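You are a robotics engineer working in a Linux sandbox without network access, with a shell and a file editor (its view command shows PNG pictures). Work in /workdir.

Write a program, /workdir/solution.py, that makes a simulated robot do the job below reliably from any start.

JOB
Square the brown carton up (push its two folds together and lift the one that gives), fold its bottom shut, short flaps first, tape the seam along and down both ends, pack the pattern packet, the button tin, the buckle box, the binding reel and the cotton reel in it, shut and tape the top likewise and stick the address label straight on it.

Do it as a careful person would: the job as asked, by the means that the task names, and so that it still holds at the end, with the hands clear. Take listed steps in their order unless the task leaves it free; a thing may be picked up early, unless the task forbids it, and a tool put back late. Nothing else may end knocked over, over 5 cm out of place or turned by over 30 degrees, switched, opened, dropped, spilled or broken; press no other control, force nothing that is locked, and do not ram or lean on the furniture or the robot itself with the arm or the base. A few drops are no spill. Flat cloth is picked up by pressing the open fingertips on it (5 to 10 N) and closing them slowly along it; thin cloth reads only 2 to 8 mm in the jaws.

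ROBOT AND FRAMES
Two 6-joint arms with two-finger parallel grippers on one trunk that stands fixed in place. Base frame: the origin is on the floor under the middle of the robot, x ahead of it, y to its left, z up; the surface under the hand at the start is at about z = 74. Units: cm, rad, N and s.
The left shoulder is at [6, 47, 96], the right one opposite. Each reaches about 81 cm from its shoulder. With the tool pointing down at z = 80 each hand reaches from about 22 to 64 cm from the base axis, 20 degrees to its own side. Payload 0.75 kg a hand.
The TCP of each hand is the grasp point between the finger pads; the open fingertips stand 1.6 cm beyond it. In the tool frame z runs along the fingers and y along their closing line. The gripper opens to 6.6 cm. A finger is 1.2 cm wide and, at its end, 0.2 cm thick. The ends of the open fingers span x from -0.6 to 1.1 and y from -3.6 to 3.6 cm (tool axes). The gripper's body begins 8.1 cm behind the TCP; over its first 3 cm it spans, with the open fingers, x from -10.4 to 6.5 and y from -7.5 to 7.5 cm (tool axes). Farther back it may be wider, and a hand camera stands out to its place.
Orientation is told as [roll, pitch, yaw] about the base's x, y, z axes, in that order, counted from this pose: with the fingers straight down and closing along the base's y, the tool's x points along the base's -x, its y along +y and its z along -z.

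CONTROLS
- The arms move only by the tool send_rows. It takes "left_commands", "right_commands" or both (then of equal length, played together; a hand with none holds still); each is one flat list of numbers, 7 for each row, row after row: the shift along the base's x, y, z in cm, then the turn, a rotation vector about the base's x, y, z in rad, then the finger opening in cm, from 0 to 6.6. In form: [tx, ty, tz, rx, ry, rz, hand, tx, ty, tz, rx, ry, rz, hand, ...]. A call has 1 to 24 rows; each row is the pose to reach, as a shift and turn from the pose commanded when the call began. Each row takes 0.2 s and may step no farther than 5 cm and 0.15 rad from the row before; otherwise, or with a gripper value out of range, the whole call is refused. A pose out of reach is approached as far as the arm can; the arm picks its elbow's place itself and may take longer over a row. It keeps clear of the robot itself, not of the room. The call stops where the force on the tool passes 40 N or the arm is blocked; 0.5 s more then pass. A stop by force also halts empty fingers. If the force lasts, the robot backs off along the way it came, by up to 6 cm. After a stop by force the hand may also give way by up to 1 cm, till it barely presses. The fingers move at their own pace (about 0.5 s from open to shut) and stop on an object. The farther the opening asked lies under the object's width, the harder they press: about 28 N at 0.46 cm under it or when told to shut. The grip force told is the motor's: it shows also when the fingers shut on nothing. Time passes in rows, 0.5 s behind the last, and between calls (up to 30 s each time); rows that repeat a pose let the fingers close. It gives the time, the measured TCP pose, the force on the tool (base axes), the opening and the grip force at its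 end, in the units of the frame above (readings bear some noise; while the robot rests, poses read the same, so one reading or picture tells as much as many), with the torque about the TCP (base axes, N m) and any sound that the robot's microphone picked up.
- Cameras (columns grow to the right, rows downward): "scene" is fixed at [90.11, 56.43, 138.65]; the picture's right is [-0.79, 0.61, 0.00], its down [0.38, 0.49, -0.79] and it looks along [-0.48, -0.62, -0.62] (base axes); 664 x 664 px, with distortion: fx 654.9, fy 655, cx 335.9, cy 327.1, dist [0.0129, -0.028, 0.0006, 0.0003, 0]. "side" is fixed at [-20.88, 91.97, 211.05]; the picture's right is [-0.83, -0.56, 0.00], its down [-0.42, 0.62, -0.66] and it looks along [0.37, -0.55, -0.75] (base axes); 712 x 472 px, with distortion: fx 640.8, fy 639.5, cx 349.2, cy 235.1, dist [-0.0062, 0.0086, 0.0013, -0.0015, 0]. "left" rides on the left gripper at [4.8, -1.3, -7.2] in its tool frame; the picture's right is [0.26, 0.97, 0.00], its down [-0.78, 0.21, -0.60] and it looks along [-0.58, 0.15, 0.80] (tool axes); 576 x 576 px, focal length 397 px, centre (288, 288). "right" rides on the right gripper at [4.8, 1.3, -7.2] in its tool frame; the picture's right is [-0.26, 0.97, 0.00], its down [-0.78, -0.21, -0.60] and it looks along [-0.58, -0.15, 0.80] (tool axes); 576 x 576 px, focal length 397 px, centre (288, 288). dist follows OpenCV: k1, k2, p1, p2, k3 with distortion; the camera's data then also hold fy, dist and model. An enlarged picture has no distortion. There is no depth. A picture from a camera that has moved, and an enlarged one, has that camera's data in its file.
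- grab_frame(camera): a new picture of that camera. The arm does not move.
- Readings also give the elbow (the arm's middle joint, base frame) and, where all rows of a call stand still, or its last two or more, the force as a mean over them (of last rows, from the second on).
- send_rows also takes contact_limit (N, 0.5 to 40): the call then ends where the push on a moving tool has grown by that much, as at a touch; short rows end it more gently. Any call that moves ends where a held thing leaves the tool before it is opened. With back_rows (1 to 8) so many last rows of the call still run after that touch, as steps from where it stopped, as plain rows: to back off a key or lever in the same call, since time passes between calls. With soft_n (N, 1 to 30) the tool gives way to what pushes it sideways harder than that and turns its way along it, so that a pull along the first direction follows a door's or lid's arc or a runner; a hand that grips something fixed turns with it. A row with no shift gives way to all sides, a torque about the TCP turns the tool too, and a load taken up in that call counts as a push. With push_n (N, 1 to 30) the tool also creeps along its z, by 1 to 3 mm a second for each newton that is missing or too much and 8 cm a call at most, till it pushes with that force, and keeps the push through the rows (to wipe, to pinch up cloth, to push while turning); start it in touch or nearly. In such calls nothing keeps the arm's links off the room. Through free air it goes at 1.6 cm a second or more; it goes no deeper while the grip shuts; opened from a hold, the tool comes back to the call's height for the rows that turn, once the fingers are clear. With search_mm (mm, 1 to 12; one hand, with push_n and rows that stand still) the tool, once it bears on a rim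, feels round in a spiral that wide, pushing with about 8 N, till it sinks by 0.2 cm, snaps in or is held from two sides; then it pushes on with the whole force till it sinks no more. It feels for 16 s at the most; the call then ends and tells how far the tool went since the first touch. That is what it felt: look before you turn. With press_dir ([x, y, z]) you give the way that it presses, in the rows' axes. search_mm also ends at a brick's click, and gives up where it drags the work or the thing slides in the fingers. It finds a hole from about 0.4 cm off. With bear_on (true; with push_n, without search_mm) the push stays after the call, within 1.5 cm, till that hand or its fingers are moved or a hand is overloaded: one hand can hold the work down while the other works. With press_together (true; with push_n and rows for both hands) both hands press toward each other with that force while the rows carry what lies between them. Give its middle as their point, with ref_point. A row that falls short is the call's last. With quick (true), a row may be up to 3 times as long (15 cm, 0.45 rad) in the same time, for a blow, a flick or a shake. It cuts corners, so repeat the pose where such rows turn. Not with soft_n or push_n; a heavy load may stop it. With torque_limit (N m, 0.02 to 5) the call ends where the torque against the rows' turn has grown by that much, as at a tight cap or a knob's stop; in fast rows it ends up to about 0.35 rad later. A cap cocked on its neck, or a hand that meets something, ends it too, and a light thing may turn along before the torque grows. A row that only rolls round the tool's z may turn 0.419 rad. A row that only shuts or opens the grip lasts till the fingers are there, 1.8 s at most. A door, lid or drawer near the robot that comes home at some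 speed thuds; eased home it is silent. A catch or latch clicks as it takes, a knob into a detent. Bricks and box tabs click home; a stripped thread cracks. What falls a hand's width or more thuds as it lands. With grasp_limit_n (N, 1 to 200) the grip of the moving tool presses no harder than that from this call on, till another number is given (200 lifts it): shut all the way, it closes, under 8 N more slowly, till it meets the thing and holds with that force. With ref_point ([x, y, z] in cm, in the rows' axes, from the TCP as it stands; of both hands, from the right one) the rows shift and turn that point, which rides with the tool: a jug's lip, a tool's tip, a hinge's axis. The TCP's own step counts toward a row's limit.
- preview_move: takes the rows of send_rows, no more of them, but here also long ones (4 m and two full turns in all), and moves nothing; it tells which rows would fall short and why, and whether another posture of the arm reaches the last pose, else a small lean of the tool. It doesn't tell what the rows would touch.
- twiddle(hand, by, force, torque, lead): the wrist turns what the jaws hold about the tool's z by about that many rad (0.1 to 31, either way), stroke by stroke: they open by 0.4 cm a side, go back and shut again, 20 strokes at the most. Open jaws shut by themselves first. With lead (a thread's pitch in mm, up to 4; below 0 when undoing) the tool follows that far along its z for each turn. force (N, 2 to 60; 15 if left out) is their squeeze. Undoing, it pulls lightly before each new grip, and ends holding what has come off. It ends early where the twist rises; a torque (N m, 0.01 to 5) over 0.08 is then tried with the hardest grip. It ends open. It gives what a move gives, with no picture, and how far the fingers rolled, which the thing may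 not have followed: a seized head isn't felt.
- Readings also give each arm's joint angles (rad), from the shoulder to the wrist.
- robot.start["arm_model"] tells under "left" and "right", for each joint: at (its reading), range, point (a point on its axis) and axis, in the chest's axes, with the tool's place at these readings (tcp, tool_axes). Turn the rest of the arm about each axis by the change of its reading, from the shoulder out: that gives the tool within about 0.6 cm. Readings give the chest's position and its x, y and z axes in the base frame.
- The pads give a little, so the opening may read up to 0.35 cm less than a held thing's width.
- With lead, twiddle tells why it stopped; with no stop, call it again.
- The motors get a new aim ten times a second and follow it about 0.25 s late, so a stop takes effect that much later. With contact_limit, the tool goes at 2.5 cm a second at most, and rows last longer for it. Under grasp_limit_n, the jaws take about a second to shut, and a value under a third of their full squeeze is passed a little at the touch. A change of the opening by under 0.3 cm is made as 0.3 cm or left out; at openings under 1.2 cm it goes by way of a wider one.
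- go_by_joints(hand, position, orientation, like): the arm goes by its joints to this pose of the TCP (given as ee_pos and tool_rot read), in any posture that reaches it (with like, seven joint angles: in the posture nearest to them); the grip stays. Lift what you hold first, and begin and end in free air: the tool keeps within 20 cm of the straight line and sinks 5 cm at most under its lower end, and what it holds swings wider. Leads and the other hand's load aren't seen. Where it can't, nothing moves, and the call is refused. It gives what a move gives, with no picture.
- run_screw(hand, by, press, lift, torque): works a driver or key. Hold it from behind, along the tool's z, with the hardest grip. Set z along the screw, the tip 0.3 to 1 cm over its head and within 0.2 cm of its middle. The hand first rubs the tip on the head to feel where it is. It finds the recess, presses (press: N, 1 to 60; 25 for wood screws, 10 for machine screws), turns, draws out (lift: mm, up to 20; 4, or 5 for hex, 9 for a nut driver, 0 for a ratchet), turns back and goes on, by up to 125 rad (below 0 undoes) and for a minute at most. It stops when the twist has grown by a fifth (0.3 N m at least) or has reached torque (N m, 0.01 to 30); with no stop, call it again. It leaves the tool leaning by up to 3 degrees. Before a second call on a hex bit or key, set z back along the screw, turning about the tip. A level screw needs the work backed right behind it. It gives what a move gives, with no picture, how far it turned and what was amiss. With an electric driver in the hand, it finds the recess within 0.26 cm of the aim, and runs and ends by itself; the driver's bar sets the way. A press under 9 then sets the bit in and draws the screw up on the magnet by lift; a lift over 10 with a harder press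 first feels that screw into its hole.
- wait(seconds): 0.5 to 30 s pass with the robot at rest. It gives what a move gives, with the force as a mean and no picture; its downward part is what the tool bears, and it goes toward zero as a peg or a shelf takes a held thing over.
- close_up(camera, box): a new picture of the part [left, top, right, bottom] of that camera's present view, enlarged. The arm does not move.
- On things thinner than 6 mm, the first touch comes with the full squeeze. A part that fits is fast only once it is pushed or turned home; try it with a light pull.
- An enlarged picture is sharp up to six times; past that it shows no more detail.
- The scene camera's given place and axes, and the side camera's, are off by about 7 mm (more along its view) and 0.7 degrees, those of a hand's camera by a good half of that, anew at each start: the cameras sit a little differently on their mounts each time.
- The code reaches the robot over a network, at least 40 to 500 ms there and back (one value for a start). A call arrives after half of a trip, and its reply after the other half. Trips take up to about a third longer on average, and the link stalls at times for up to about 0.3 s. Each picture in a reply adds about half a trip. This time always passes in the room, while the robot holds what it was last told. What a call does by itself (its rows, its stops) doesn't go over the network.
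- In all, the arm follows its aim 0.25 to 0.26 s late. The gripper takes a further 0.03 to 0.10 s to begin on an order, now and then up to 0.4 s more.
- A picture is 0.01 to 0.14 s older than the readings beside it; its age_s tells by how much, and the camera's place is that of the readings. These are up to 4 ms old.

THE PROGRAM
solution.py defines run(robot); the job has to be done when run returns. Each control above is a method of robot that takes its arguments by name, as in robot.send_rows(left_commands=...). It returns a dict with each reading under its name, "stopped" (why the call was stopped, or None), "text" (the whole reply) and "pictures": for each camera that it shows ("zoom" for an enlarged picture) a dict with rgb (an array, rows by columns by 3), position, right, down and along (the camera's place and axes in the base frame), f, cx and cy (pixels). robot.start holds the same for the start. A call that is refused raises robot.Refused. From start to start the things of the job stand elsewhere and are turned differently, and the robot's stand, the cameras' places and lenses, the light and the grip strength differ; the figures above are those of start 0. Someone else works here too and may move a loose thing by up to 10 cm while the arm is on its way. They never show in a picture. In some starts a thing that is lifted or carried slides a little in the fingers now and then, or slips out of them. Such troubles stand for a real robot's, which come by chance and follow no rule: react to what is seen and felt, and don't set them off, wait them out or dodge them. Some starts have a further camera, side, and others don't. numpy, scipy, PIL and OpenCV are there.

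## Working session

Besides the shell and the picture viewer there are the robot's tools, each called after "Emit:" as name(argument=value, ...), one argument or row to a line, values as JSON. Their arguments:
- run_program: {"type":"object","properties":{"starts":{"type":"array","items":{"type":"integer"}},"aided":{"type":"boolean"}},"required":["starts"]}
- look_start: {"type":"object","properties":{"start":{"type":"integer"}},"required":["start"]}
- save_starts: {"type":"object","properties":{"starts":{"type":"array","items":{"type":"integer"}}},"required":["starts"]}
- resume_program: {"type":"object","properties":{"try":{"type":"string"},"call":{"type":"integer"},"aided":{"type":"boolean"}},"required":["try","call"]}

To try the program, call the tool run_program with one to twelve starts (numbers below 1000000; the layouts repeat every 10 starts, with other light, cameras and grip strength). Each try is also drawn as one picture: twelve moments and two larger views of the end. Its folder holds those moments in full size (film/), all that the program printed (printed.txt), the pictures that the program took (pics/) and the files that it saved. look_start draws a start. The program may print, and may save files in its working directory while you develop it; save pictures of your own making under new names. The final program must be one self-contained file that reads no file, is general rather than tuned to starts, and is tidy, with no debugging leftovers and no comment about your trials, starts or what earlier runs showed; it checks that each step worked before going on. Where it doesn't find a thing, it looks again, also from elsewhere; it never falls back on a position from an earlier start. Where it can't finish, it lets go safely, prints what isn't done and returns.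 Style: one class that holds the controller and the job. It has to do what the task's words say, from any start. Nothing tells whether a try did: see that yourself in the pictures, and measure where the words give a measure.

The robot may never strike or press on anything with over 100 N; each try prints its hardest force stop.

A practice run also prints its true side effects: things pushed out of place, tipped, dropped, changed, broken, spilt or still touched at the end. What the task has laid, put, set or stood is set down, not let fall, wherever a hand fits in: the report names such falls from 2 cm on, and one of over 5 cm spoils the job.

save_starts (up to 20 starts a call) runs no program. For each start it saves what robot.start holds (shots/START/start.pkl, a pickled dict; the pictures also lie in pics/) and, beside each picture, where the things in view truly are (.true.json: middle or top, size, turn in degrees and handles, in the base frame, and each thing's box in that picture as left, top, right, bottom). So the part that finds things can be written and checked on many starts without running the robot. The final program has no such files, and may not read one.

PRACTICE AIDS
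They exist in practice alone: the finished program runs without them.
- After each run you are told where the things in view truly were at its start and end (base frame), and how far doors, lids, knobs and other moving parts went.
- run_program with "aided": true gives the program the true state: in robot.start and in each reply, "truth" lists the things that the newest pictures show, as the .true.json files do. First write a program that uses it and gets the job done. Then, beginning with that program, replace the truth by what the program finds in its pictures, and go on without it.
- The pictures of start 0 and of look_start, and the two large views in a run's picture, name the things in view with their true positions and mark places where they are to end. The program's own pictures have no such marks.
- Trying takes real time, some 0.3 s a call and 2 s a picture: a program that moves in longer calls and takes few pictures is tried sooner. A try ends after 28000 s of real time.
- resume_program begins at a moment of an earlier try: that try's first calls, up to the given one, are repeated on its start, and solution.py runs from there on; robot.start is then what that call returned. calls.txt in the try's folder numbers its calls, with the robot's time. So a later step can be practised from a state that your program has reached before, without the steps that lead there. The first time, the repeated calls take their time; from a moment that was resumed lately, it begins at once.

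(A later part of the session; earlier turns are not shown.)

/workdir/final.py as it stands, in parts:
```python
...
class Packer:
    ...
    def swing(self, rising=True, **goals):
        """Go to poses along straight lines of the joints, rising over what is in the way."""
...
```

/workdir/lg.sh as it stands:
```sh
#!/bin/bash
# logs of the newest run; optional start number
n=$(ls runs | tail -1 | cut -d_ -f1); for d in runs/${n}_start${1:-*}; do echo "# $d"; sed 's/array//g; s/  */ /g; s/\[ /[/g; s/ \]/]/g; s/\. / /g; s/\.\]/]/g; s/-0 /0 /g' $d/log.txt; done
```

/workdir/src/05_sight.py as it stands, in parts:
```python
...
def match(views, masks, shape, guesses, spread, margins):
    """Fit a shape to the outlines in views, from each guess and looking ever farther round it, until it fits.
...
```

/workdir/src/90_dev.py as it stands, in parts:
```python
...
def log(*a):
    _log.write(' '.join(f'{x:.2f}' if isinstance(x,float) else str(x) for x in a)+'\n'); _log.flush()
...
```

```bash
cd /workdir && grep -n -A16 "def rolled" src/90_dev.py; ./lg.sh 245 | sed -n '/^#196/,/^#255/p' | cut -c1-200; echo; ./lg.sh 245 | sed -n '/^#278/,/^#320/p' | cut -c1-200;  echo; ./lg.sh 245 | sed -n '/^#360/,/^#402/p' | cut -c1-200
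```

```text
52:def rolled(s,top,way,miss,off):
53-    if DRY: miss[:]=0; off[:]=0; return
54-    if SHOTS>1: shot(s,top,22)
55-    r=s.roller(s.pose('right'))-top; log(f"#{DEV.n} roller",vec(r@way,r@np.cross(way,UP),r[2]),'miss',vec(miss@way,miss@np.cross(way,UP),miss[2]),'F',np.round(s.reply['right_wrist_force']).astype(int),str(s.reply.get('heard',''))[:60],true_roller(s))
56-def true_roller(s):
57-    if 'red tape gun' not in DEV.truth or not box_truth():
58-        if 'truth' not in s.reply: return ''
59-        shot(s,s.rim+UP*6,30)
60-    g,b=DEV.truth.get('red tape gun'),box_truth()
61-    if not g or not b: return ''
62-    c=vec(*g['centre']); G=s.held_gun(s.pose('right'),s.grasp)[1]; d=unit(vec(*g['handles'][0])-c); e=G@unit(vec(-9.33,-1.73,0))
63-    T=rotation(np.cross(e,d))@G; w=b[1]*np.sign(b[1]@s.along); r=c+T@ROLLER-b[0]-UP*(HIGH/2+0.25)
64-    return f"TRUE{vec(r@w,r@np.cross(w,UP),r[2])} swing{np.degrees(np.cross(e,d))@G} lean{np.degrees(np.arctan2(-T[:,0]@w,-T[2,0])):.0f} cant{np.degrees(T[2,2]):.0f},{np.degrees(T[:,2]@w):.0f}"
65-Packer.rolled=rolled
66-def box_truth():
67-    """centre, a (toward the carton's left wall), t (toward its top), theta"""
68-    for n in ('left','right','back'):
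#196 fit [54.1 0.3 -0.1] v3 0.12 L34 gun err[-0.1 -0.2 -0] tilt 90/90 yaw 149.0
#200 left seam -0.20 0.66 strip -0.35 0.73
#201 roller [-13.7 0.1 -5.6] miss [0 -0.1 0] F [17 6 -1] TRUE[-13.9 0.1 -5.8] swing[-0.1 0.4 -0.4] lean-10 cant-1,1
#202 roller [-11.6 0.4 -5.6] miss [1 -0.3 -0] F [18 4 -1] TRUE[-12.6 0.3 -6.1] swing[0 0.1 2.1] lean-9 cant-0,2
#203 roller [-10.6 0 -5.6] miss [2.1 -0.3 -0] F [19 4 -1] TRUE[-12.6 -0.1 -6.5] swing[0 0 5.3] lean-6 cant-0,2
#204 roller [-10.4 -0.1 -5.6] miss [2.1 -0.2 -0] F [20 4 -1] TRUE[-12.6 0 -6.5] swing[-0.1 0.4 5.7] lean-5 cant-1,2
#205 roller [-10.4 -0.2 -4.4] miss [2.1 -0.2 -0] F [-7 -10 -9] TRUE[-12.6 -0.2 -5.3] swing[-0.1 0.3 6.3] lean-4 cant-0,2
#206 roller [-12.7 -0.2 -5.8] miss [2.1 0 -0] F [16 7 -1] TRUE[-13.5 -0.2 -6.4] swing[-0.1 0.4 1.7] lean-8 cant-1,1
#207 roller [-10.3 0.2 -5.5] miss [2.2 -0.2 -0] F [21 2 -2] TRUE[-12.7 0 -6.7] swing[0 0 6.4] lean-4 cant-0,3
#208 roller [-9.9 -0.1 -4.2] miss [2.6 -0.1 -0] F [7 -4 -10] TRUE[-12.6 -0.2 -5.5] swing[0 0.1 7.7] lean-3 cant0,3
#209 roller [-12.4 -0.2 -5.7] miss [2.6 0 -0] F [16 7 -1] rip TRUE[-12.9 -0.5 -6.6] swing[0.1 -0.3 0.7] lean-9 cant-0,1
#210 roller [-8.7 0.4 -5.5] miss [2.6 -0.2 -0] F [21 3 -2] TRUE[-12.7 -0.4 -7.3] swing[0.4 -2.2 11.3] lean0 cant2,2
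#211 roller [-8.4 0.2 -5.5] miss [2.6 -0.4 -0] F [20 4 -2] TRUE[-12.6 -0.7 -7.4] swing[0.5 -2.5 11.6] lean0 cant3,2
#212 roller [-8.3 0.3 -5.5] miss [2.6 -0.5 -0] F [16 3 -4] TRUE[-12.6 -0.4 -7.4] swing[0.4 -2 12.1] lean0 cant2,2
#213 roller [-8.2 0.3 -5.4] miss [2.6 -0.7 -0] F [19 4 -2] TRUE[-12.4 -0.5 -7.3] swing[0.4 -2.3 11.6] lean0 cant2,2
#214 roller [-7.8 -0.4 -4.2] miss [2.6 -0.5 -0] F [6 -3 -10] TRUE[-12.6 -1.5 -6.3] swing[0.6 -3 13.4] lean1 cant4,1
#215 roller [-7.8 0 -1.7] miss [2.6 -0.5 -0] F [-10 -8 -10] TRUE[-12.6 -1 -3.8] swing[0.5 -2.8 13.2] lean1 cant3,1
#216 roller [-10.1 -0.4 2.5] miss [2.6 -0.3 -0] F [7 3 -3] TRUE[-10.7 -1.8 1.1] swing[0.5 -2.8 1] lean-7 cant2,1
#217 left seam -0.30 0.72 strip -2.45 0.56
#218 roller [-9.7 0.1 2.5] miss [0.8 -0.3 -0] F [10 6 6] snap, rip TRUE[-10.1 0.2 1.1] swing[-0.3 1.8 -0] lean1 cant-4,1
#219 roller [-10 0.6 2.1] miss [0.8 -0.6 1.2] F [2 2 14] TRUE[-10.1 0.2 1.1] swing[0 0.1 -1.2] lean0 cant-2,1
#220 roller [-7.4 -0.1 2.1] miss [0.8 -0.6 0.9] F [6 4 11] rip TRUE[-7.8 -0.8 1.1] swing[0.2 -0.9 -0.3] lean9 cant-0,1
#221 roller [-3.7 0 2.2] miss [0.8 -0.5 1] F [6 2 13] rip TRUE[-4.3 -0.8 1] swing[0.3 -1.4 0.4] lean12 cant0,1
#222 left seam -0.40 1.35 strip -1.65 0.38
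#227 roller [-2.5 -0.7 2.2] miss [0.8 -0.2 1] F [8 9 0] TRUE[-4 -0.9 1.1] swing[-0.1 0.8 0] lean10 cant-1,-1
#228 roller [-2.5 0.2 2] miss [0.8 -0.3 0.9] F [3 2 11] TRUE[-4 -0.5 1] swing[0.2 -1.2 0.2] lean13 cant0,-0
#229 roller [3.2 0.2 1.2] miss [0.8 -0.4 -0.2] F [-1 -5 4] rip TRUE[-0.2 -0.7 1.1] swing[0.2 -1.3 5.5] lean36 cant1,0
#230 roller [9.2 0.1 -0.3] miss [0.8 -0.5 -1.6] F [1 -8 2] rip, rip TRUE[5.2 -1.1 1.1] swing[0.3 -1.7 8.2] lean58 cant1,1
#231 roller [13.8 0.1 -1.5] miss [0.8 -0.6 -2.6] F [3 -9 3] TRUE[9.4 -1.2 1.1] swing[0.4 -2.2 10.9] lean66 cant0,2
#232 roller [14.9 0.2 -2.2] miss [0.8 -0.6 -2.6] F [3 -9 4] TRUE[10.2 -1.4 1.2] swing[0.5 -2.9 13.4] lean69 cant1,3
 !! #233 roll:1483 heard:snap
#233 roller [17.3 -0.5 -3.1] miss [0.8 -0.4 -2.6] F [2 -8 -1] snap TRUE[14.2 -2.6 -2.3] swing[0.8 -4.4 4.9] lean59 cant2,4
#234 roller [16.5 -0.4 -2] miss [2.8 -0.2 1] F [-3 13 -4] TRUE[16.3 -3.1 -4.4] swing[1 -5.6 -7.6] lean47 cant3,4
#235 roller [12.7 -0.1 -1.2] miss [1.4 -0.2 2.1] F [-2 13 -5] TRUE[12.7 -2.7 -3.7] swing[1 -5.4 -7.7] lean49 cant3,6
#236 roller [12.5 -0.1 0.1] miss [0 -0.1 3.3] F [-6 15 -4] TRUE[12.6 -2.9 -2.6] swing[1 -5.6 -8.7] lean48 cant3,4
#237 roller [11.5 0 1] miss [-1.2 -0.1 4.2] F [-6 14 -5] TRUE[12.9 -3.7 -2.4] swing[1.6 -8.7 -12] lean44 cant5,7
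#237 TROUBLE in pass ops[0]) > -0.45:
 ~~~~^^^^^^^^^^
 File "solution.py", line 1493, in roll
 raise RuntimeError("the tape gun does not follow the carton")
RuntimeError: the tape gun does not follow the carton

#246 fit [45.5 -1.4 -0.6] v3 0.08 L31 gun err[0 0.5 0.1] tilt 16/13 yaw 6.0
#249 gun down le[0.1 -0.3 1.3]F[4 0 1] re[0.3 -0.2 0.1]F[-2 -3 4] th=87 B[f90] C[38.5 -5.3 86.6] y151
#255 fit [38.5 -5.4 150.5 92.7 90 90 101.6 90] v2 0.00 L60 

#278 fit [53.5 0.2 -0.1] v3 0.12 L36 gun err[-0.1 -0.3 -0.1] tilt 90/90 yaw 149.0
#282 left seam -0.50 0.16 strip -0.20 0.37
#283 roller [-13.6 0.1 -5.4] miss [0 -0.1 0] F [16 8 0] TRUE[-13.3 0.6 -5.4] swing[-0.1 0.5 -0.4] lean-10 cant-1,0
#284 roller [-10.9 0.5 -5.3] miss [1.4 -0.3 -0] F [20 4 -1] TRUE[-12.7 0.9 -6.1] swing[0 -0.2 6.4] lean-5 cant0,1
#285 roller [-10.8 0 -5.2] miss [1.7 -0.3 -0] F [21 2 -2] TRUE[-12.6 0.6 -6] swing[0 0 6.5] lean-5 cant0,2
#286 roller [-10.3 -0.3 -3.9] miss [2.3 -0.2 -0] F [8 -4 -11] rip TRUE[-12.6 -0.1 -4.9] swing[0.1 -0.7 8.1] lean-3 cant1,2
#287 roller [-10.1 -0.1 -1.5] miss [2.4 -0.1 -0] F [-9 -11 -10] TRUE[-12.5 0 -2.5] swing[0.1 -0.8 8.1] lean-3 cant1,2
#288 roller [-10.2 0.1 2.5] miss [2.4 -0.2 -0] F [2 0 -8] rip TRUE[-9.8 0.2 2.2] swing[0.2 -1.1 -0.3] lean-8 cant1,0
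#289 left seam -1.15 0.18 strip -0.80 0.34
#290 roller [-9.4 -0.1 1.5] miss [0.7 -0.1 -0] F [12 10 2] TRUE[-9.1 0.2 1] swing[0.1 -0.7 -0.2] lean0 cant0,0
#291 roller [-9.8 0.4 1.2] miss [0.7 -0.3 0.1] F [6 3 15] rip TRUE[-9.3 0.2 1] swing[0.4 -2.2 -1] lean0 cant1,0
#292 roller [-7.6 0.1 1.3] miss [0.7 -0.4 0.2] F [7 2 14] rip TRUE[-7.3 -0.1 1.1] swing[0.4 -2.1 -0.2] lean9 cant1,1
#293 roller [-3.5 0 1.2] miss [0.7 -0.4 0.1] F [5 4 13] rip TRUE[-3.3 -0.1 1.1] swing[0.3 -1.8 -0] lean11 cant1,1
#294 left seam -1.10 0.20 strip -0.90 0.23
#299 roller [-2.5 -0.1 1.7] miss [0.7 -0.3 0.1] F [-6 -8 -9] TRUE[-2.6 -0.5 1.4] swing[0.4 -2 0.2] lean10 cant1,0
#300 roller [-2.3 0.1 1.2] miss [0.7 -0.4 0.1] F [4 2 14] TRUE[-2.5 -0.3 1] swing[0.4 -2.2 0] lean12 cant2,0
#301 roller [2.9 0.2 0.3] miss [0.7 -0.5 -1] F [-1 -8 4] rip TRUE[1 -0.7 1.1] swing[0.6 -3.3 6.2] lean37 cant3,3
#302 roller [9.3 0 -0.9] miss [0.7 -0.5 -2.3] F [3 -9 2] rip TRUE[7.1 -0.9 1.1] swing[0.6 -3.4 8.7] lean59 cant2,3
 !! #303 roll:1483 heard:snap
#303 roller [15 -0.4 -3.5] miss [0.7 -0.3 -2.6] F [1 -9 -5] snap TRUE[15.9 -1.8 -4.5] swing[0.8 -4.5 -4.5] lean49 cant3,4
#304 roller [14 -0.2 -2.4] miss [0.4 -0.2 0.1] F [-3 15 -5] TRUE[14.9 -1.6 -3.5] swing[0.8 -4.2 -4.7] lean50 cant2,2
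#305 roller [11 0 -1.9] miss [-1 -0.2 1.2] F [-6 17 -4] rip TRUE[12.5 -1 -3.5] swing[0.7 -3.5 -6.4] lean50 cant2,3
#306 roller [10.5 0 -0.8] miss [-2.2 -0.2 2.1] F [-8 18 -4] TRUE[12.6 -1.4 -2.6] swing[0.9 -4.6 -7.8] lean48 cant3,4
#307 roller [9.8 0 0.1] miss [-2.6 -0.2 2.4] F [-7 17 -4] TRUE[13 -2.4 -2.3] swing[1.5 -7.9 -10.7] lean45 cant4,7
#308 roller [9.6 0 0.4] miss [-2.6 -0.2 2.4] F [-8 17 -4] TRUE[13 -2.8 -2.2] swing[1.6 -8.7 -11.4] lean44 cant5,7
 !! #309 roll:1483 heard:snap
#309 roller [9.4 0.1 -0.6] miss [-2.6 -0.3 2.4] F [-9 6 5] snap TRUE[13 -2.9 -3.3] swing[1.7 -9 -11.3] lean45 cant5,7
#310 roller [9.3 0.9 -0.6] miss [-2.6 -0.8 2.4] F [-9 7 11] TRUE[13 -2.8 -3.5] swing[2.1 -11.6 -12.2] lean45 cant4,9
#311 roller [16.6 -0.6 -1.6] miss [-2.6 -0.5 2.4] F [-1 1 -9] TRUE[20.9 -3.9 -3.2] swing[1.9 -10.4 -11.6] lean28 cant7,7
#312 roller [8.1 0 11.1] miss [0 0 0] F [0 0 -9] TRUE[11.2 -1.4 10.1] swing[0.8 -4.4 -8] lean17 cant3,2
 MOVED #313 brown carton [34.8 -12.9 86.6] [34.7 -11.8 86.6] near20
#320 fit [50 -0.6 -0.7] v3 0.09 L28 gun err[0.1 0.4 0.3] tilt 12/11 yaw 6.0

#360 fit [52.2 0.1 -0.2] v3 0.11 L37 gun err[-0.1 -0.2 -0.1] tilt 90/91 yaw 147.0
#364 left seam -0.65 0.16 strip -0.15 0.32
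#365 roller [-13.7 0 -5.7] miss [0 0 0] F [17 7 0] TRUE[-13.4 0.6 -5.7] swing[-0.1 0.4 -0.3] lean-10 cant-1,0
#366 roller [-10.8 0.5 -5.6] miss [1.4 -0.2 -0] F [19 4 -2] TRUE[-12.8 0.9 -6.3] swing[-0.1 0.5 6.7] lean-5 cant-0,1
#367 roller [-10.9 0 -5.5] miss [1.7 -0.2 -0] F [21 3 -2] TRUE[-12.5 0.2 -6.2] swing[-0.1 0.4 6.1] lean-5 cant-0,3
#368 roller [-10 -0.1 -3.9] miss [2.6 -0.2 -0] F [12 -1 -6] rip TRUE[-12.7 -0.1 -5] swing[0.1 -0.8 9] lean-2 cant1,2
#369 roller [-9.8 -0.3 -1.4] miss [2.6 -0.1 -0] F [6 -4 -10] rip TRUE[-12.6 -0.2 -2.4] swing[0.2 -1.1 9.1] lean-2 cant1,1
#370 roller [-9.9 0.1 2.4] miss [2.6 -0.1 -0] F [0 0 -9] rip TRUE[-9.5 0 2] swing[0.2 -0.9 -0.6] lean-8 cant0,0
#371 left seam -0.70 0.15 strip -0.95 0.32
#372 roller [-9.3 0 1.4] miss [0.8 -0.1 -0] F [13 9 2] rip TRUE[-9.1 -0.1 1] swing[0.2 -0.9 0.1] lean0 cant0,0
#373 roller [-9.8 0.4 1.3] miss [0.8 -0.3 0.2] F [3 1 14] TRUE[-9.3 0 0.9] swing[0.3 -1.8 -0.7] lean0 cant0,1
#374 roller [-7.5 0.2 1.3] miss [0.8 -0.4 0.2] F [6 3 14] rip TRUE[-7.3 -0.1 1] swing[0.3 -1.6 -0] lean9 cant0,1
#375 roller [-3.6 0.1 1.2] miss [0.8 -0.4 0.1] F [5 3 15] rip TRUE[-3.5 -0.1 1] swing[0.3 -1.4 0.4] lean12 cant0,2
#376 left seam -1.00 0.16 strip -1.45 0.23
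#381 roller [-2.5 -0.4 1.5] miss [0.8 -0.2 0.1] F [2 -1 -9] TRUE[-2.9 -0.7 1.3] swing[0.3 -1.8 0.5] lean11 cant1,-0
#382 roller [-2.5 0.3 1.2] miss [0.8 -0.3 0] F [4 3 15] TRUE[-2.8 -0.6 1.1] swing[0.8 -4.1 0.5] lean13 cant3,0
#383 roller [2.8 0.2 0.3] miss [0.8 -0.4 -1.1] F [0 -5 5] rip TRUE[0.8 -0.9 1.2] swing[0.8 -4.2 6.9] lean38 cant3,2
#384 roller [9.4 -0.1 -1.5] miss [0.8 -0.4 -2.5] F [1 -9 2] rip TRUE[6.9 -1.6 1.2] swing[1 -5.3 10.4] lean60 cant3,5
 !! #385 roll:1483 heard:snap
#385 roller [15 -0.1 -3.3] miss [0.8 -0.3 -2.6] F [1 -10 -8] snap TRUE[16.5 -3.2 -4.5] swing[1.7 -9.2 -5.7] lean48 cant5,8
#386 roller [14 -0.3 -2.5] miss [0.4 -0.1 0.1] F [-3 16 -5] TRUE[15.4 -3 -3.8] swing[1.5 -8.4 -5.6] lean49 cant4,7
#387 roller [10.7 -0.1 -2.1] miss [-1 -0.1 1.2] F [-5 16 -4] TRUE[12.8 -2.9 -3.9] swing[1.7 -9 -8.1] lean48 cant5,8
#388 roller [9.9 0 -0.8] miss [-2.4 -0.1 2.3] F [-7 16 -4] TRUE[12.9 -3.7 -3.1] swing[2.2 -11.7 -10.1] lean46 cant6,11
#389 roller [8.9 0 0.2] miss [-2.6 -0.1 2.5] F [-7 16 -4] TRUE[13.4 -4.6 -2.8] swing[2.7 -14.4 -13.9] lean42 cant8,13
#390 roller [8.9 0 0.3] miss [-2.6 -0.1 2.5] F [-6 16 -5] TRUE[13.3 -4.6 -2.7] swing[2.7 -14.4 -14] lean42 cant8,13
#391 roller [8.8 0.6 -0] miss [-2.6 -0.4 2.5] F [-8 5 5] TRUE[13.3 -4.7 -3.2] swing[3.1 -16.5 -14.2] lean42 cant8,13
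#392 roller [9.2 1.1 -0.5] miss [-2.6 -0.9 2.5] F [-8 10 12] TRUE[13.3 -4.6 -3.4] swing[3.3 -17.8 -12.3] lean45 cant7,13
#393 roller [16.6 -0.8 -1.8] miss [-2.6 -0.5 2.5] F [-1 0 -9] TRUE[19.5 -2.9 -3.2] swing[1 -5.6 -8.8] lean32 cant4,3
#394 roller [8.2 -0.1 11.1] miss [0 0 0] F [-1 -3 -9] TRUE[10.8 -1.7 10.3] swing[0.8 -4.5 -7.6] lean17 cant3,2
 MOVED #395 brown carton [34.6 -12.9 86.6] [34.7 -11.8 86.6] near20
#402 fit [46.1 -0.7 -0.8] v3 0.15 L19 gun err[0 0.7 0.1] tilt 16/15 yaw 4.0
```

```bash
cd /workdir && cat > t79.py <<'EOF'
import re,glob,numpy as np
def nums(s): return [float(x) for x in re.findall(r'-?\d+\.?\d*',s)]
rows=[]
for d in sorted(glob.glob('runs/07[2-9]_start*')+glob.glob('runs/08*_start*')):
    try: L=open(d+'/log.txt').read().split('\n')
    except: continue
    passes=[];cur=None
    for l in L:
        m=re.match(r'#(\d+) roller (\[.*?\]) miss (\[.*?\]) F (\[.*?\]) (.*?) ?TRUE(\[.*?\]) swing(\[.*?\]) lean(-?\d+)',l)
        if m:
            if cur is None: cur=[]
            cur.append(dict(n=int(m[1]),r=nums(m[2]),miss=nums(m[3]),F=nums(m[4]),h=m[5],T=nums(m[6]),sw=nums(m[7]),lean=int(m[8])))
        elif 'tape heard' in l and cur is not None:
            passes.append([cur,l.split()[3],None]); cur=None
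        elif re.match(r'#\d+ tape \[',l) and passes:
            passes[-1][2]=l
    for k,(p,heard,shown) in enumerate(passes):
        # second half stops
        sel=[x for x in p if x['lean']>10 and x['T'][2]>0.5 and x['T'][2]<1.6 and x['r'][0]>-3.2 and x['r'][2]<3]
        leg=[x for x in p if x['T'][0]>11.5 and x['T'][0]<13.6 and x['T'][2]<0]
        bare=''
        if shown:
            v=nums(re.sub(r'float32','',shown.split('tape',1)[1])); bare=''.join('.' if x>1.3 else 'X' for x in v[2:])
        print(d[5:],k,heard[:1],bare,' '.join(f"{x['T'][0]:.0f}:{x['T'][1]:+.1f}/{x['sw'][2]:.0f}" for x in sel),'| leg',' '.join(f"{x['T'][1]:+.1f}" for x in leg))
EOF
python3 t79.py > /tmp/o.txt; wc -l /tmp/o.txt; grep -E "^0(75|77|78|79|80)" /tmp/o.txt | cut -c1-170
```

```text
86 /tmp/o.txt
075_start193 0 T ................... -2:-0.6/0 -2:-0.4/1 1:-0.8/6 7:-0.8/6 | leg -0.5 -0.6 -0.5 -0.3 -0.6
075_start193 1 T ................... -2:+0.1/0 1:-0.2/7 8:+0.0/6 | leg +0.2 +0.3 +0.5 +0.5 +0.5
075_start202 0 T ................... -2:-0.0/-1 2:-0.2/1 8:+0.2/4 | leg +0.3 +0.4 +0.5 +0.5 +0.4
075_start202 1 T ................... -2:-0.4/-1 2:+0.1/2 8:-0.1/4 | leg +0.5 +0.4 +0.6 +0.7
075_start203 0 T ................... -2:-0.4/0 2:-0.3/6 8:-0.5/6 | leg -0.4 -0.2 -0.1 -0.1 -0.1
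075_start203 1 T ................... -1:-0.4/-0 3:-0.1/2 9:-0.4/5 | leg +0.0 -0.0 -0.1 +0.1 +0.1
075_start204 0 T ................... -2:-0.6/0 3:-0.2/2 8:-0.5/3 | leg -0.5 -0.4 -0.3 -0.2
075_start204 1 T ................... -2:+0.3/0 3:+0.2/2 9:+0.1/5 | leg +1.1 +1.1 +1.3 +1.3 +1.4
075_start205 0 T ................... -2:-0.8/-0 2:-0.3/3 8:-0.7/5 | leg -0.4 -0.4 -0.3 -0.3 -0.4 -0.3
075_start205 1 T ................... -2:-0.6/-0 3:+0.1/1 9:-0.2/3 | leg -0.0 +0.1 +0.0 +0.0 -0.1
075_start206 0 T ................... -3:-0.5/0 1:-0.4/6 7:-0.1/6 | leg -0.1 +0.1 -0.2 -0.4 -0.4
075_start206 1 T ................... -2:-0.1/1 2:-0.0/5 8:+0.4/6 | leg +0.7 +0.7 +0.5 +0.5 +0.4
075_start207 0 T ................... -2:-0.2/0 2:+0.2/4 8:-0.1/6 | leg +0.6 +0.3 -0.2 -0.1 -0.2 -0.4
075_start207 1 T ................... -1:+0.1/-0 3:+0.4/2 9:-0.2/6 | leg +0.4 +0.2 +0.2 -0.0 +0.0 -0.0
075_start208 0 T ................... -2:-0.3/-0 2:+0.2/2 8:+0.0/4 | leg +0.0 +0.2 +0.3 +0.5 +0.4
075_start208 1 T ................... -2:-0.1/-1 2:-0.3/2 8:-0.2/5 | leg +0.2 +0.4 +0.3 +0.5 +0.4 +0.3
075_start209 0 T ................... -3:-0.4/-0 3:+0.0/1 9:-0.4/2 | leg -0.7 -0.4 -0.4 -0.4 -0.2
075_start209 1 T ................... -2:-0.1/-1 2:+0.4/1 8:+0.2/2 | leg +0.2 +0.3 +0.4 +0.7
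075_start210 0 T ................... -2:-0.5/0 2:-0.0/2 8:+0.0/4 | leg -0.2 -0.2 -0.1 +0.0 +0.0
075_start210 1 T ................... -2:-0.7/-0 3:-0.3/2 8:-0.3/4 | leg -0.1 -0.0 +0.1 +0.2 +0.1
075_start211 0 T ................... -2:-0.2/0 3:+0.0/2 9:-0.2/4 | leg -0.1 -0.2 -0.0 -0.1 -0.0
075_start211 1 T ................... -2:-0.2/0 3:-0.1/3 8:+0.0/5 | leg +0.3 -0.1 +0.1 -0.0 +0.2
075_start220 0 T ................... -2:-0.3/-0 2:+0.3/2 9:+0.0/4 | leg -0.4 -0.2 -0.2 +0.4
075_start220 1 T ................... -2:+0.0/0 2:-0.1/3 8:-0.4/6 | leg +0.0 +0.3 +0.3 +0.2 +0.3
077_start230 0 T ................... -2:-0.1/0 3:+0.1/2 9:-0.1/4 | leg +0.3 +0.0 -0.2 -0.7 -0.7
077_start231 0 T ................... -2:-0.6/0 3:-0.3/1 9:+0.1/4 | leg +0.4 +0.4 +0.6 +0.7 +0.6
077_start232 0 T ................... -2:-0.4/-0 4:-0.5/-0 9:-0.2/1 | leg -0.3 -0.2 -0.3 -0.6 -0.3
077_start232 1 T ................... -2:+0.0/-0 2:+0.2/2 8:-0.6/6 | leg +0.1 +0.4 +0.4 +0.4 +0.4
077_start234 0 T ................... -2:-0.4/-0 3:+0.2/1 8:+0.1/4 | leg -0.0 -0.1 +0.4 +0.3 +0.5
077_start235 0 T ................XX. -3:-0.9/0 -3:-0.4/-0 1:-0.6/6 7:-0.6/7 | leg -1.1 -1.1 -1.0 -0.9 -1.2
077_start235 1 T ................... -2:+0.2/-0 1:+0.5/5 8:+0.4/6 | leg +0.6 +0.6 +0.7 +0.7 +0.6
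077_start235 2 T ................... -2:-0.3/-0 3:+0.5/2 9:+0.3/4 | leg +0.2 +0.3 +0.3 +0.4 +0.4
077_start236 0 T ................... -2:-0.6/0 3:+0.3/2 8:+0.8/4 | leg +0.8 +1.0 +1.2 +1.1 +1.1
077_start236 1 T ................... -2:-0.7/-0 3:-0.1/2 8:+0.2/4 | leg +0.1 +0.3 +0.1 -0.1
077_start237 0 T ................... -2:-0.7/-1 3:-0.1/2 9:-0.3/5 | leg -0.4 -0.2 -0.6 -0.9 -1.0
077_start237 1 F   | leg 
077_start237 2 F   | leg 
077_start237 3 F   | leg 
077_start238 0 T ................... -2:-1.1/-0 3:-0.1/1 9:-0.3/3 | leg -0.6 -0.7 -0.6 -0.9 -0.6 -0.8
077_start239 0 T ................... -2:-0.6/-1 3:-0.1/1 9:-0.3/2 | leg -0.5 -0.5 -0.4 -0.5 -0.9 -1.0
077_start239 1 T ................... -1:-0.1/-0 4:-0.1/1 9:-0.2/2 | leg +0.0 -0.0 -0.1 +0.2 +0.2
077_start240 0 T ................... -2:-0.1/0 3:+0.2/2 9:+0.1/3 | leg +0.2 +0.0 +0.1 +0.1
077_start240 1 T ................... -2:+0.0/-0 3:+0.2/2 8:-0.0/5 | leg +0.1 -0.1 +0.2 +0.2 +0.2 +0.2
077_start241 0 T ................... -2:-0.3/0 3:-0.2/1 9:+0.2/4 | leg -0.3 -0.1 +0.0 +0.2 +0.2
078_start238 0 T ................... -3:-1.0/-0 2:-0.6/1 8:-1.0/4 | leg -1.3 -1.0 -0.8 -0.9 -0.9 -0.9
078_start242 0 T ................... -3:-0.4/-1 2:-0.2/1 7:-0.8/5 | leg -1.1 -0.9 -0.2 +0.1
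078_start244 0 T ................... -3:-0.5/0 2:-0.4/1 8:-0.9/3 | leg -1.3 -1.1 -0.9 -0.6
078_start249 0 T ................... -3:-0.6/-0 2:-0.2/1 8:-0.6/2 | leg -1.1 -0.9 -0.9 -0.9
078_start251 0 T ................... -3:-0.4/0 1:-0.3/3 7:-0.8/6 | leg -1.2 -1.1 -0.8 -0.8 -0.8
079_start233 0 T ................... -2:-1.0/0 2:-1.0/2 8:-1.3/5 | leg -1.0 -1.0 -0.8 -0.7
079_start246 0 T ................... -2:-0.4/-0 2:-0.0/2 8:-0.5/4 | leg -0.8 -0.8 -0.7 -0.6
079_start252 0 T ................... -3:-0.8/-0 2:-0.5/2 8:-1.1/5 | leg -1.5 -1.0 -1.1 -1.1 -1.0 -1.1
079_start254 0 T ................... -3:-0.7/0 2:-0.4/1 8:-0.5/4 | leg -0.7 -0.4 -0.4 -0.3 -0.1 -0.1
079_start258 0 T ................... -3:+0.0/0 2:+0.0/2 8:+0.1/4 | leg -0.2 -0.3 +0.1 -0.2 -0.1
079_start259 0 T ................... -3:-0.7/-0 2:-0.3/1 8:-0.4/4 | leg -1.2 -0.6 -0.4 -0.5 -0.6 -0.5
079_start261 0 T ................... -3:-0.6/1 -3:-0.6/0 1:-0.4/4 8:-0.5/6 | leg -0.3 -0.2 -0.2 -0.3
080_start245 0 F  -4:-0.5/0 -0:-0.7/6 5:-1.1/8 9:-1.2/11 10:-1.4/13 | leg -2.7 -2.9 -3.7
080_start245 1 T .............XXXXX. -2:-0.3/0 1:-0.7/6 7:-0.9/9 | leg -1.0 -1.4 -2.4 -2.8 -2.9 -2.8
080_start245 2 T .............XXXXX. -3:-0.7/0 -3:-0.6/0 1:-0.9/7 7:-1.6/10 | leg -2.9 -3.7 -4.6 -4.6 -4.7 -4.6
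080_start247 0 T ................XX. -3:-0.4/-1 1:-0.4/5 6:-0.7/7 11:-1.0/9 | leg -1.2 -1.3 -1.4 -1.5 -1.4
080_start247 1 T ................... -2:+0.1/-0 1:+0.1/6 8:-0.0/7 | leg -0.6 -0.6 -1.3 -1.6 -1.5 -1.8
080_start250 0 F  -2:+0.2/0 2:-0.0/4 7:-0.7/6 | leg -0.3 -0.2 -0.3 -0.5
080_start250 1 T ................... -2:+0.1/0 1:+0.2/6 7:+0.1/6 | leg +0.2 +0.3 +0.1 -0.1 -0.0
080_start255 0 T ................... -2:-0.6/-0 2:-0.4/2 8:-0.6/4 | leg -0.8 -0.8 -0.4 -0.5 -0.7
080_start257 0 T ................... -3:-0.7/-0 1:-0.4/4 7:-0.3/6 | leg -0.3 -0.3 +0.1 -0.1 -0.1
080_start260 0 T ................... -3:-0.7/-0 2:-0.6/3 8:-0.8/5 | leg -0.6 -0.5 -0.4 -0.4
```

```bash
cd /workdir && cat >> t79.py <<'EOF'
        rl=[x for x in p if x['T'][0]<-11.5 and x['T'][0]>-13.0 and x['T'][2]<0]
        print('R',d[5:],k,heard[:1],' '.join(f"{x['T'][2]:.1f}{'*' if 'rip' in x['h'] else ''}/{x['sw'][2]:.0f}/{x['miss'][0]:.1f}" for x in rl),'|| miss',' '.join(f"{x['miss'][2]:.1f}" for x in sel),'|| L',' '.join(f"{x['T'][2]:.1f}{'*' if 'rip' in x['h'] else ''}/{x['sw'][2]:.0f}/{x['miss'][0]:.1f}" for x in leg))
EOF
python3 t79.py | grep -E "^R 0(75|79|80|77_start235)" | cut -c5-230; grep -n -A14 "^def gun_solids" src/05_sight.py
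```

```text
5_start193 0 T -6.0/0/-0.0 -6.5/5/0.8 -6.6/6/1.2 -5.0*/6/1.1 -2.9/6/1.1 || miss 0.1 0.2 -0.7 -1.2 || L -3.9/-3/-1.2 -3.2*/-5/-2.1 -2.5/-5/-2.3 -3.7/-6/-2.3 -5.9*/-5/-2.4
5_start193 1 T -6.2*/4/1.1 -6.2/6/1.6 -5.0*/7/1.5 -2.2/6/1.6 || miss 0.2 -0.7 -1.3 || L -3.2/-2/-1.0 -3.2*/-6/-1.9 -2.7/-6/-1.9 -4.0/-5/-2.1 -5.7*/-5/-2.1
5_start202 0 T -5.1*/2/0.7 -5.2/3/1.1 -4.2/5/1.6 -1.5*/6/1.6 || miss -0.2 -0.5 -1.2 || L -2.2/-2/-1.2 -2.1*/-5/-2.0 -1.8*/-6/-2.3 -3.1/-6/-2.3 -5.1*/-7/-2.3
5_start202 1 T -5.1*/2/1.0 -5.2/4/1.6 -4.1/6/1.9 -1.4*/5/1.8 || miss -0.2 -0.5 -1.3 || L -2.3/-2/-0.9 -1.8*/-4/-1.5 -3.2/-5/-1.8 -5.0*/-6/-1.9
5_start203 0 T -5.3*/4/0.7 -5.5/5/1.2 -4.2/6/1.5 -1.8*/6/1.5 || miss -0.4 -1.2 -1.6 || L -3.5/-2/-1.2 -2.7/-4/-2.1 -2.3*/-5/-2.6 -3.4/-5/-2.6 -5.4*/-5/-2.6
5_start203 1 T -4.2/-0/0.0 -4.7*/4/0.7 -4.9/5/1.1 -3.6*/6/1.4 -0.5*/6/1.3 || miss -0.5 -0.5 -1.2 || L -2.6/-1/-1.2 -2.2*/-3/-2.0 -2.1*/-5/-2.5 -3.1/-6/-2.4 -4.9*/-5/-2.5
5_start204 0 T -4.9*/2/0.6 -5.1/4/1.0 -4.0*/5/1.5 -1.4*/6/1.7 || miss -0.2 -0.3 -0.9 || L -2.2/-1/-1.0 -1.7*/-4/-1.5 -2.7/-3/-1.7 -4.8*/-4/-1.8
5_start204 1 T -5.0/0/-0.0 -5.3*/4/0.2 -4.2/5/0.8 -1.6*/6/0.9 || miss -0.4 -0.7 -1.6 || L -3.1/-1/-1.3 -2.4*/-3/-2.1 -2.3/-5/-2.4 -3.7/-6/-2.6 -5.3*/-5/-2.6
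5_start205 0 T -4.7*/2/0.4 -3.7*/4/1.0 -1.2*/6/1.3 || miss -0.9 -1.3 -2.1 || L -3.0/-1/-1.2 -2.4*/-3/-2.4 -2.1/-6/-2.6 -2.2/-7/-2.6 -3.9/-7/-2.6 -5.6*/-6/-2.6
5_start205 1 T -4.6*/2/0.8 -4.6/3/1.1 -3.8*/5/1.6 -1.0*/5/1.7 || miss -0.6 -0.8 -1.2 || L -2.0/-1/-1.1 -1.6*/-3/-1.9 -1.4/-5/-2.3 -2.7*/-6/-2.5 -4.6*/-6/-2.5
5_start206 0 T -6.1/5/1.2 -6.1/6/1.5 -4.9*/7/1.5 -2.5/7/1.5 || miss -0.2 -1.1 -1.8 || L -3.6/-6/-1.2 -2.8/-6/-2.2 -2.1*/-7/-2.4 -3.3/-6/-2.4 -5.6*/-7/-2.4
5_start206 1 T -5.6*/6/1.4 -5.7/6/1.5 -4.5*/7/1.9 -1.7*/7/1.9 || miss 0.2 -0.8 -1.6 || L -3.0/-6/-1.1 -2.2*/-6/-1.8 -1.9/-6/-2.0 -3.1*/-6/-2.0 -5.1*/-6/-2.0
5_start207 0 T -5.4*/4/1.1 -5.7/6/1.7 -5.6/6/1.7 -4.6/6/1.8 -1.8*/6/1.6 || miss -0.6 -1.2 -2.2 || L -3.0/-3/-1.2 -2.7/-6/-2.6 -2.1*/-8/-2.6 -2.1/-8/-2.6 -3.8*/-8/-2.6 -5.6*/-8/-2.6
5_start207 1 T -4.7*/5/1.4 -4.8/7/2.1 -4.8/7/2.1 -3.4*/7/2.1 -0.8*/7/2.1 || miss -0.9 -1.3 -2.2 || L -2.6/-2/-1.1 -2.0/-4/-2.5 -1.6*/-7/-2.6 -1.4/-6/-2.6 -2.9*/-6/-2.6 -4.7*/-6/-2.6
5_start208 0 T -5.1*/2/0.6 -5.3/4/1.0 -4.2*/6/1.6 -1.2/6/1.5 || miss -0.4 -0.7 -1.5 || L -2.1*/-2/-1.2 -2.0/-5/-1.8 -1.9/-6/-2.3 -2.9*/-7/-2.4 -5.1*/-6/-2.4
5_start208 1 T -4.9*/3/0.8 -5.4/5/1.6 -5.4/6/1.5 -4.0*/6/1.6 -1.2/5/1.7 || miss -0.7 -1.0 -1.9 || L -2.5/-2/-1.1 -2.1*/-4/-1.9 -2.2/-7/-2.6 -1.7*/-7/-2.5 -3.0/-6/-2.6 -4.9*/-6/-2.6
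5_start209 0 T -4.9*/2/0.7 -5.0/3/1.2 -3.8*/5/1.8 -1.1*/5/1.6 || miss -0.2 -0.4 -0.9 || L -2.0/-1/-1.0 -1.9*/-4/-1.7 -1.7/-6/-2.3 -3.0*/-7/-2.3 -4.9*/-6/-2.4
5_start209 1 T -5.3*/2/1.0 -5.6*/5/1.6 -5.6/6/1.9 -4.4*/6/1.9 -1.6*/6/1.9 || miss 0.2 0.1 -0.6 || L -2.3/-2/-0.5 -2.1*/-4/-1.0 -3.4/-4/-1.2 -5.1*/-4/-1.2
5_start210 0 T -4.6*/3/0.7 -4.9/5/1.3 -3.6*/6/1.6 -1.3*/6/1.5 || miss -0.4 -0.5 -1.2 || L -2.3/-2/-1.0 -2.2*/-5/-1.9 -1.5*/-5/-2.1 -3.1/-6/-2.1 -5.0*/-6/-2.2
5_start210 1 T -4.8/-0/-0.0 -5.3*/4/0.7 -5.5*/6/1.3 -5.7/7/1.4 -4.2*/6/1.3 -1.5*/7/1.4 || miss -0.1 -0.4 -1.1 || L -2.4/-2/-1.2 -1.9/-4/-2.0 -1.9*/-6/-2.4 -3.0*/-6/-2.6 -4.8*/-6/-2.5
5_start211 0 T -4.9*/3/0.6 -5.0/5/0.8 -3.9*/6/1.3 -1.6*/6/1.4 || miss -0.0 -0.1 -0.8 || L -2.2*/-1/-1.2 -1.8*/-4/-1.9 -1.6/-6/-2.3 -2.7*/-5/-2.3 -4.7*/-5/-2.3
5_start211 1 T -5.1*/4/0.6 -5.1/5/0.9 -3.9*/6/1.5 -1.2*/7/1.5 || miss -0.3 -0.5 -1.3 || L -2.4/-1/-1.2 -1.9*/-3/-1.7 -1.6/-5/-2.2 -3.0*/-5/-2.2 -4.9*/-5/-2.3
5_start220 0 T -5.1*/3/0.5 -5.1/4/0.8 -4.3/6/1.5 -1.4*/6/1.3 || miss -0.1 -0.1 -0.9 || L -2.3/-1/-0.9 -2.0*/-4/-1.4 -3.1*/-5/-1.4 -5.3*/-5/-1.7
5_start220 1 T -5.3/0/-0.0 -5.8*/4/0.6 -5.9/5/0.9 -4.9*/6/1.2 -2.1*/6/1.1 || miss 0.1 -0.4 -1.4 || L -3.0/-2/-1.2 -2.2/-4/-1.9 -2.1*/-5/-2.3 -3.3/-5/-2.2 -5.3*/-5/-2.3
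7_start235 0 T -5.8/2/0.7 -5.9/4/0.8 -4.9*/5/1.3 -2.5/6/1.6 || miss -0.6 -0.6 -1.7 -2.3 || L -3.8/-2/-1.2 -3.1*/-4/-2.2 -2.9/-7/-2.6 -3.8/-6/-2.6 -6.2*/-7/-2.6
7_start235 1 T -5.8*/6/1.4 -5.7/5/1.3 -4.8/5/1.3 -2.1*/6/1.3 || miss -0.4 -1.3 -1.7 || L -2.8*/-2/-1.2 -2.7/-6/-2.6 -1.8*/-7/-2.6 -3.5/-7/-2.6 -5.4*/-7/-2.6
7_start235 2 T -5.0*/3/0.7 -4.9/4/1.2 -3.8*/6/1.7 -1.0*/6/1.6 || miss -0.5 -0.6 -1.2 || L -2.2/-1/-1.2 -1.5*/-3/-1.8 -1.6/-5/-2.2 -3.0*/-6/-2.3 -4.7*/-6/-2.4
9_start233 0 T -4.7*/3/0.6 -4.8/4/1.1 -3.6*/6/1.7 -0.9*/6/1.5 || miss -0.6 -0.6 -1.2 || L -2.7*/-1/-0.7 -2.5/-3/-1.2 -3.7/-3/-1.1 -5.5*/-3/-1.2
9_start246 0 T -5.0*/3/0.5 -3.6/4/1.1 -1.5*/6/1.3 || miss -0.6 -0.7 -1.4 || L -2.5/-2/-0.8 -2.2*/-4/-1.3 -3.3/-5/-1.3 -5.1*/-5/-1.5
9_start252 0 T -5.1*/3/0.8 -5.3/5/1.4 -5.5/6/1.8 -4.2/6/1.8 -1.8*/6/1.7 || miss -0.4 -0.6 -1.5 || L -2.7/-1/0.3 -2.7*/-2/-0.3 -2.8/-5/-1.0 -2.7/-7/-1.4 -3.7/-7/-1.3 -5.9*/-7/-1.5
9_start254 0 T -4.7*/2/0.7 -4.8/4/1.1 -3.3*/6/1.7 -1.1*/6/1.7 || miss -0.4 -0.6 -1.1 || L -2.2/0/0.3 -2.4/-2/-0.5 -2.2*/-4/-1.2 -2.2/-6/-1.7 -3.2/-6/-1.7 -5.3*/-6/-1.7
9_start258 0 T -5.3*/4/0.9 -5.5/6/1.4 -5.6/6/1.5 -4.2/6/1.6 -1.7*/6/1.6 || miss -0.3 -0.7 -1.4 || L -2.9/-3/-0.9 -2.7*/-6/-1.7 -2.1/-6/-1.5 -3.9/-6/-1.8 -5.4*/-6/-1.8
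9_start259 0 T -5.3*/4/1.0 -5.5/6/1.6 -4.0*/6/1.5 -1.6*/6/1.6 || miss -0.1 -0.5 -1.1 || L -2.2/-0/0.2 -2.8*/-4/-0.5 -2.8/-7/-1.2 -2.3/-6/-1.2 -4.0/-6/-1.2 -5.8*/-7/-1.2
9_start261 0 T -5.3*/4/1.0 -5.4/6/1.8 -5.5/6/1.7 -4.5/7/1.7 -1.8*/6/1.7 || miss -0.2 -0.2 -0.7 -1.6 || L -3.1/-3/-1.0 -2.6*/-5/-1.5 -3.5/-5/-1.5 -5.8*/-5/-1.4
0_start245 0 F -6.1/2/1.0 -6.5/5/2.1 -6.5/6/2.1 -5.3/6/2.1 -6.7/6/2.2 -5.5/8/2.6 -6.6*/1/2.6 -7.3/11/2.6 -7.4/12/2.6 -7.4/12/2.6 -7.3/12/2.6 -6.3/13/2.6 -3.8/13/2.6 || miss 0.9 -0.2 -1.6 -2.6 -2.6 || L -3.7/-8/1.4 -2.6/-9/-0.0
0_start245 1 T -6.1/6/1.4 -6.0/6/1.7 -4.9*/8/2.3 -2.5/8/2.4 || miss 0.1 -1.0 -2.3 || L -3.5*/-6/-1.0 -2.6/-8/-2.2 -2.3/-11/-2.6 -2.2/-11/-2.6 -3.3/-11/-2.6 -3.5/-12/-2.6
0_start245 2 T -6.3/7/1.4 -6.2/6/1.7 -5.0*/9/2.6 -2.4*/9/2.6 || miss 0.1 0.0 -1.1 -2.5 || L -3.9/-8/-1.0 -3.1/-10/-2.4 -2.8/-14/-2.6 -2.7/-14/-2.6 -3.2/-14/-2.6 -3.4/-12/-2.6
0_start247 0 T -6.4/3/1.0 -6.6/5/1.8 -6.6/6/1.5 -5.6/5/1.7 -6.7/6/1.8 -5.1*/6/2.0 -3.2/7/2.0 || miss 0.2 -0.9 -1.9 -2.6 || L -3.8/-5/0.1 -3.0/-7/-1.1 -2.5*/-8/-1.3 -4.0/-8/-1.3 -5.8*/-8/-1.3
0_start247 1 T -5.8*/6/1.4 -5.6/6/1.7 -4.5/8/2.3 -2.0*/8/2.3 || miss -0.1 -1.2 -1.9 || L -3.3*/-5/-1.1 -2.6/-8/-2.2 -2.2/-10/-2.6 -2.0/-10/-2.6 -3.7/-10/-2.6 -5.5*/-10/-2.6
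0_start250 0 F -6.3/0/0.0 -6.8/6/1.2 -6.9/6/1.2 -5.8/6/1.2 -6.6/2/1.2 -7.1/6/1.1 -6.1/7/1.5 -6.9/1/1.5 -7.4/7/1.5 -6.5/9/2.6 -3.7/10/2.6 || miss 1.1 0.2 -0.9 || L -3.5*/-6/-0.7 -2.6/-5/-0.7 -4.2*/-5/-0.7 -6.0/-6/-0.7
0_start250 1 T -5.1/-0/0.0 -5.9*/7/1.4 -5.8/6/1.1 -4.9/6/1.3 -1.9*/7/1.3 || miss 0.1 -0.7 -1.4 || L -2.9/-5/-1.2 -2.0*/-6/-1.9 -1.8/-7/-2.2 -2.9*/-6/-2.3 -4.9*/-6/-2.3
0_start255 0 T -5.2*/3/0.7 -5.2/4/1.1 -4.1*/6/1.6 -1.7*/6/1.7 || miss -0.3 -0.6 -1.4 || L -2.7*/-3/-0.7 -2.5/-5/-1.4 -2.2/-6/-1.5 -3.8/-6/-1.6 -5.5*/-6/-1.6
0_start257 0 T -6.1/2/0.6 -6.0/3/0.8 -4.8*/5/1.5 -2.5*/6/1.5 || miss -0.0 -0.5 -1.6 || L -3.2*/-3/-0.7 -3.1/-6/-1.5 -2.5/-6/-1.6 -4.0/-6/-1.6 -6.1*/-6/-1.6
0_start260 0 T -5.2*/3/0.9 -5.3/5/1.6 -5.4/6/1.5 -4.4/6/1.6 -1.7*/6/1.6 || miss -0.2 -0.5 -1.4 || L -2.9/-3/-0.9 -2.8*/-6/-1.4 -3.6/-6/-1.4 -5.7*/-6/-1.4
293:def gun_solids(centre, axes):
294-    return [disc(centre + axes @ ROLL, axes, 2 * ROLL_RADIUS, 5.0),
295-            block(centre + axes @ vec(-8.8, -1.6, 0), axes, (12.9, 2.3, 3.2))]
296-
297-
298-def resting_gun(x, y, yaw, height=TABLE + 3.8):
299-    return gun_solids(vec(x, y, height), turn(UP, yaw))
300-
301-
302-def lying(x, y, yaw, shear=2.0):
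303-    """The carton on its front wall, whose middle is at x, y; `yaw` points along that wall to the left."""
304-    along = heading(yaw)
305-    centre = vec(x, y, TABLE + CARD) + (UP * sind(shear) - along * cosd(shear)) * WIDE / 2
306-    return carton_plates(centre, along, np.cross(along, UP), shear)
307-
```

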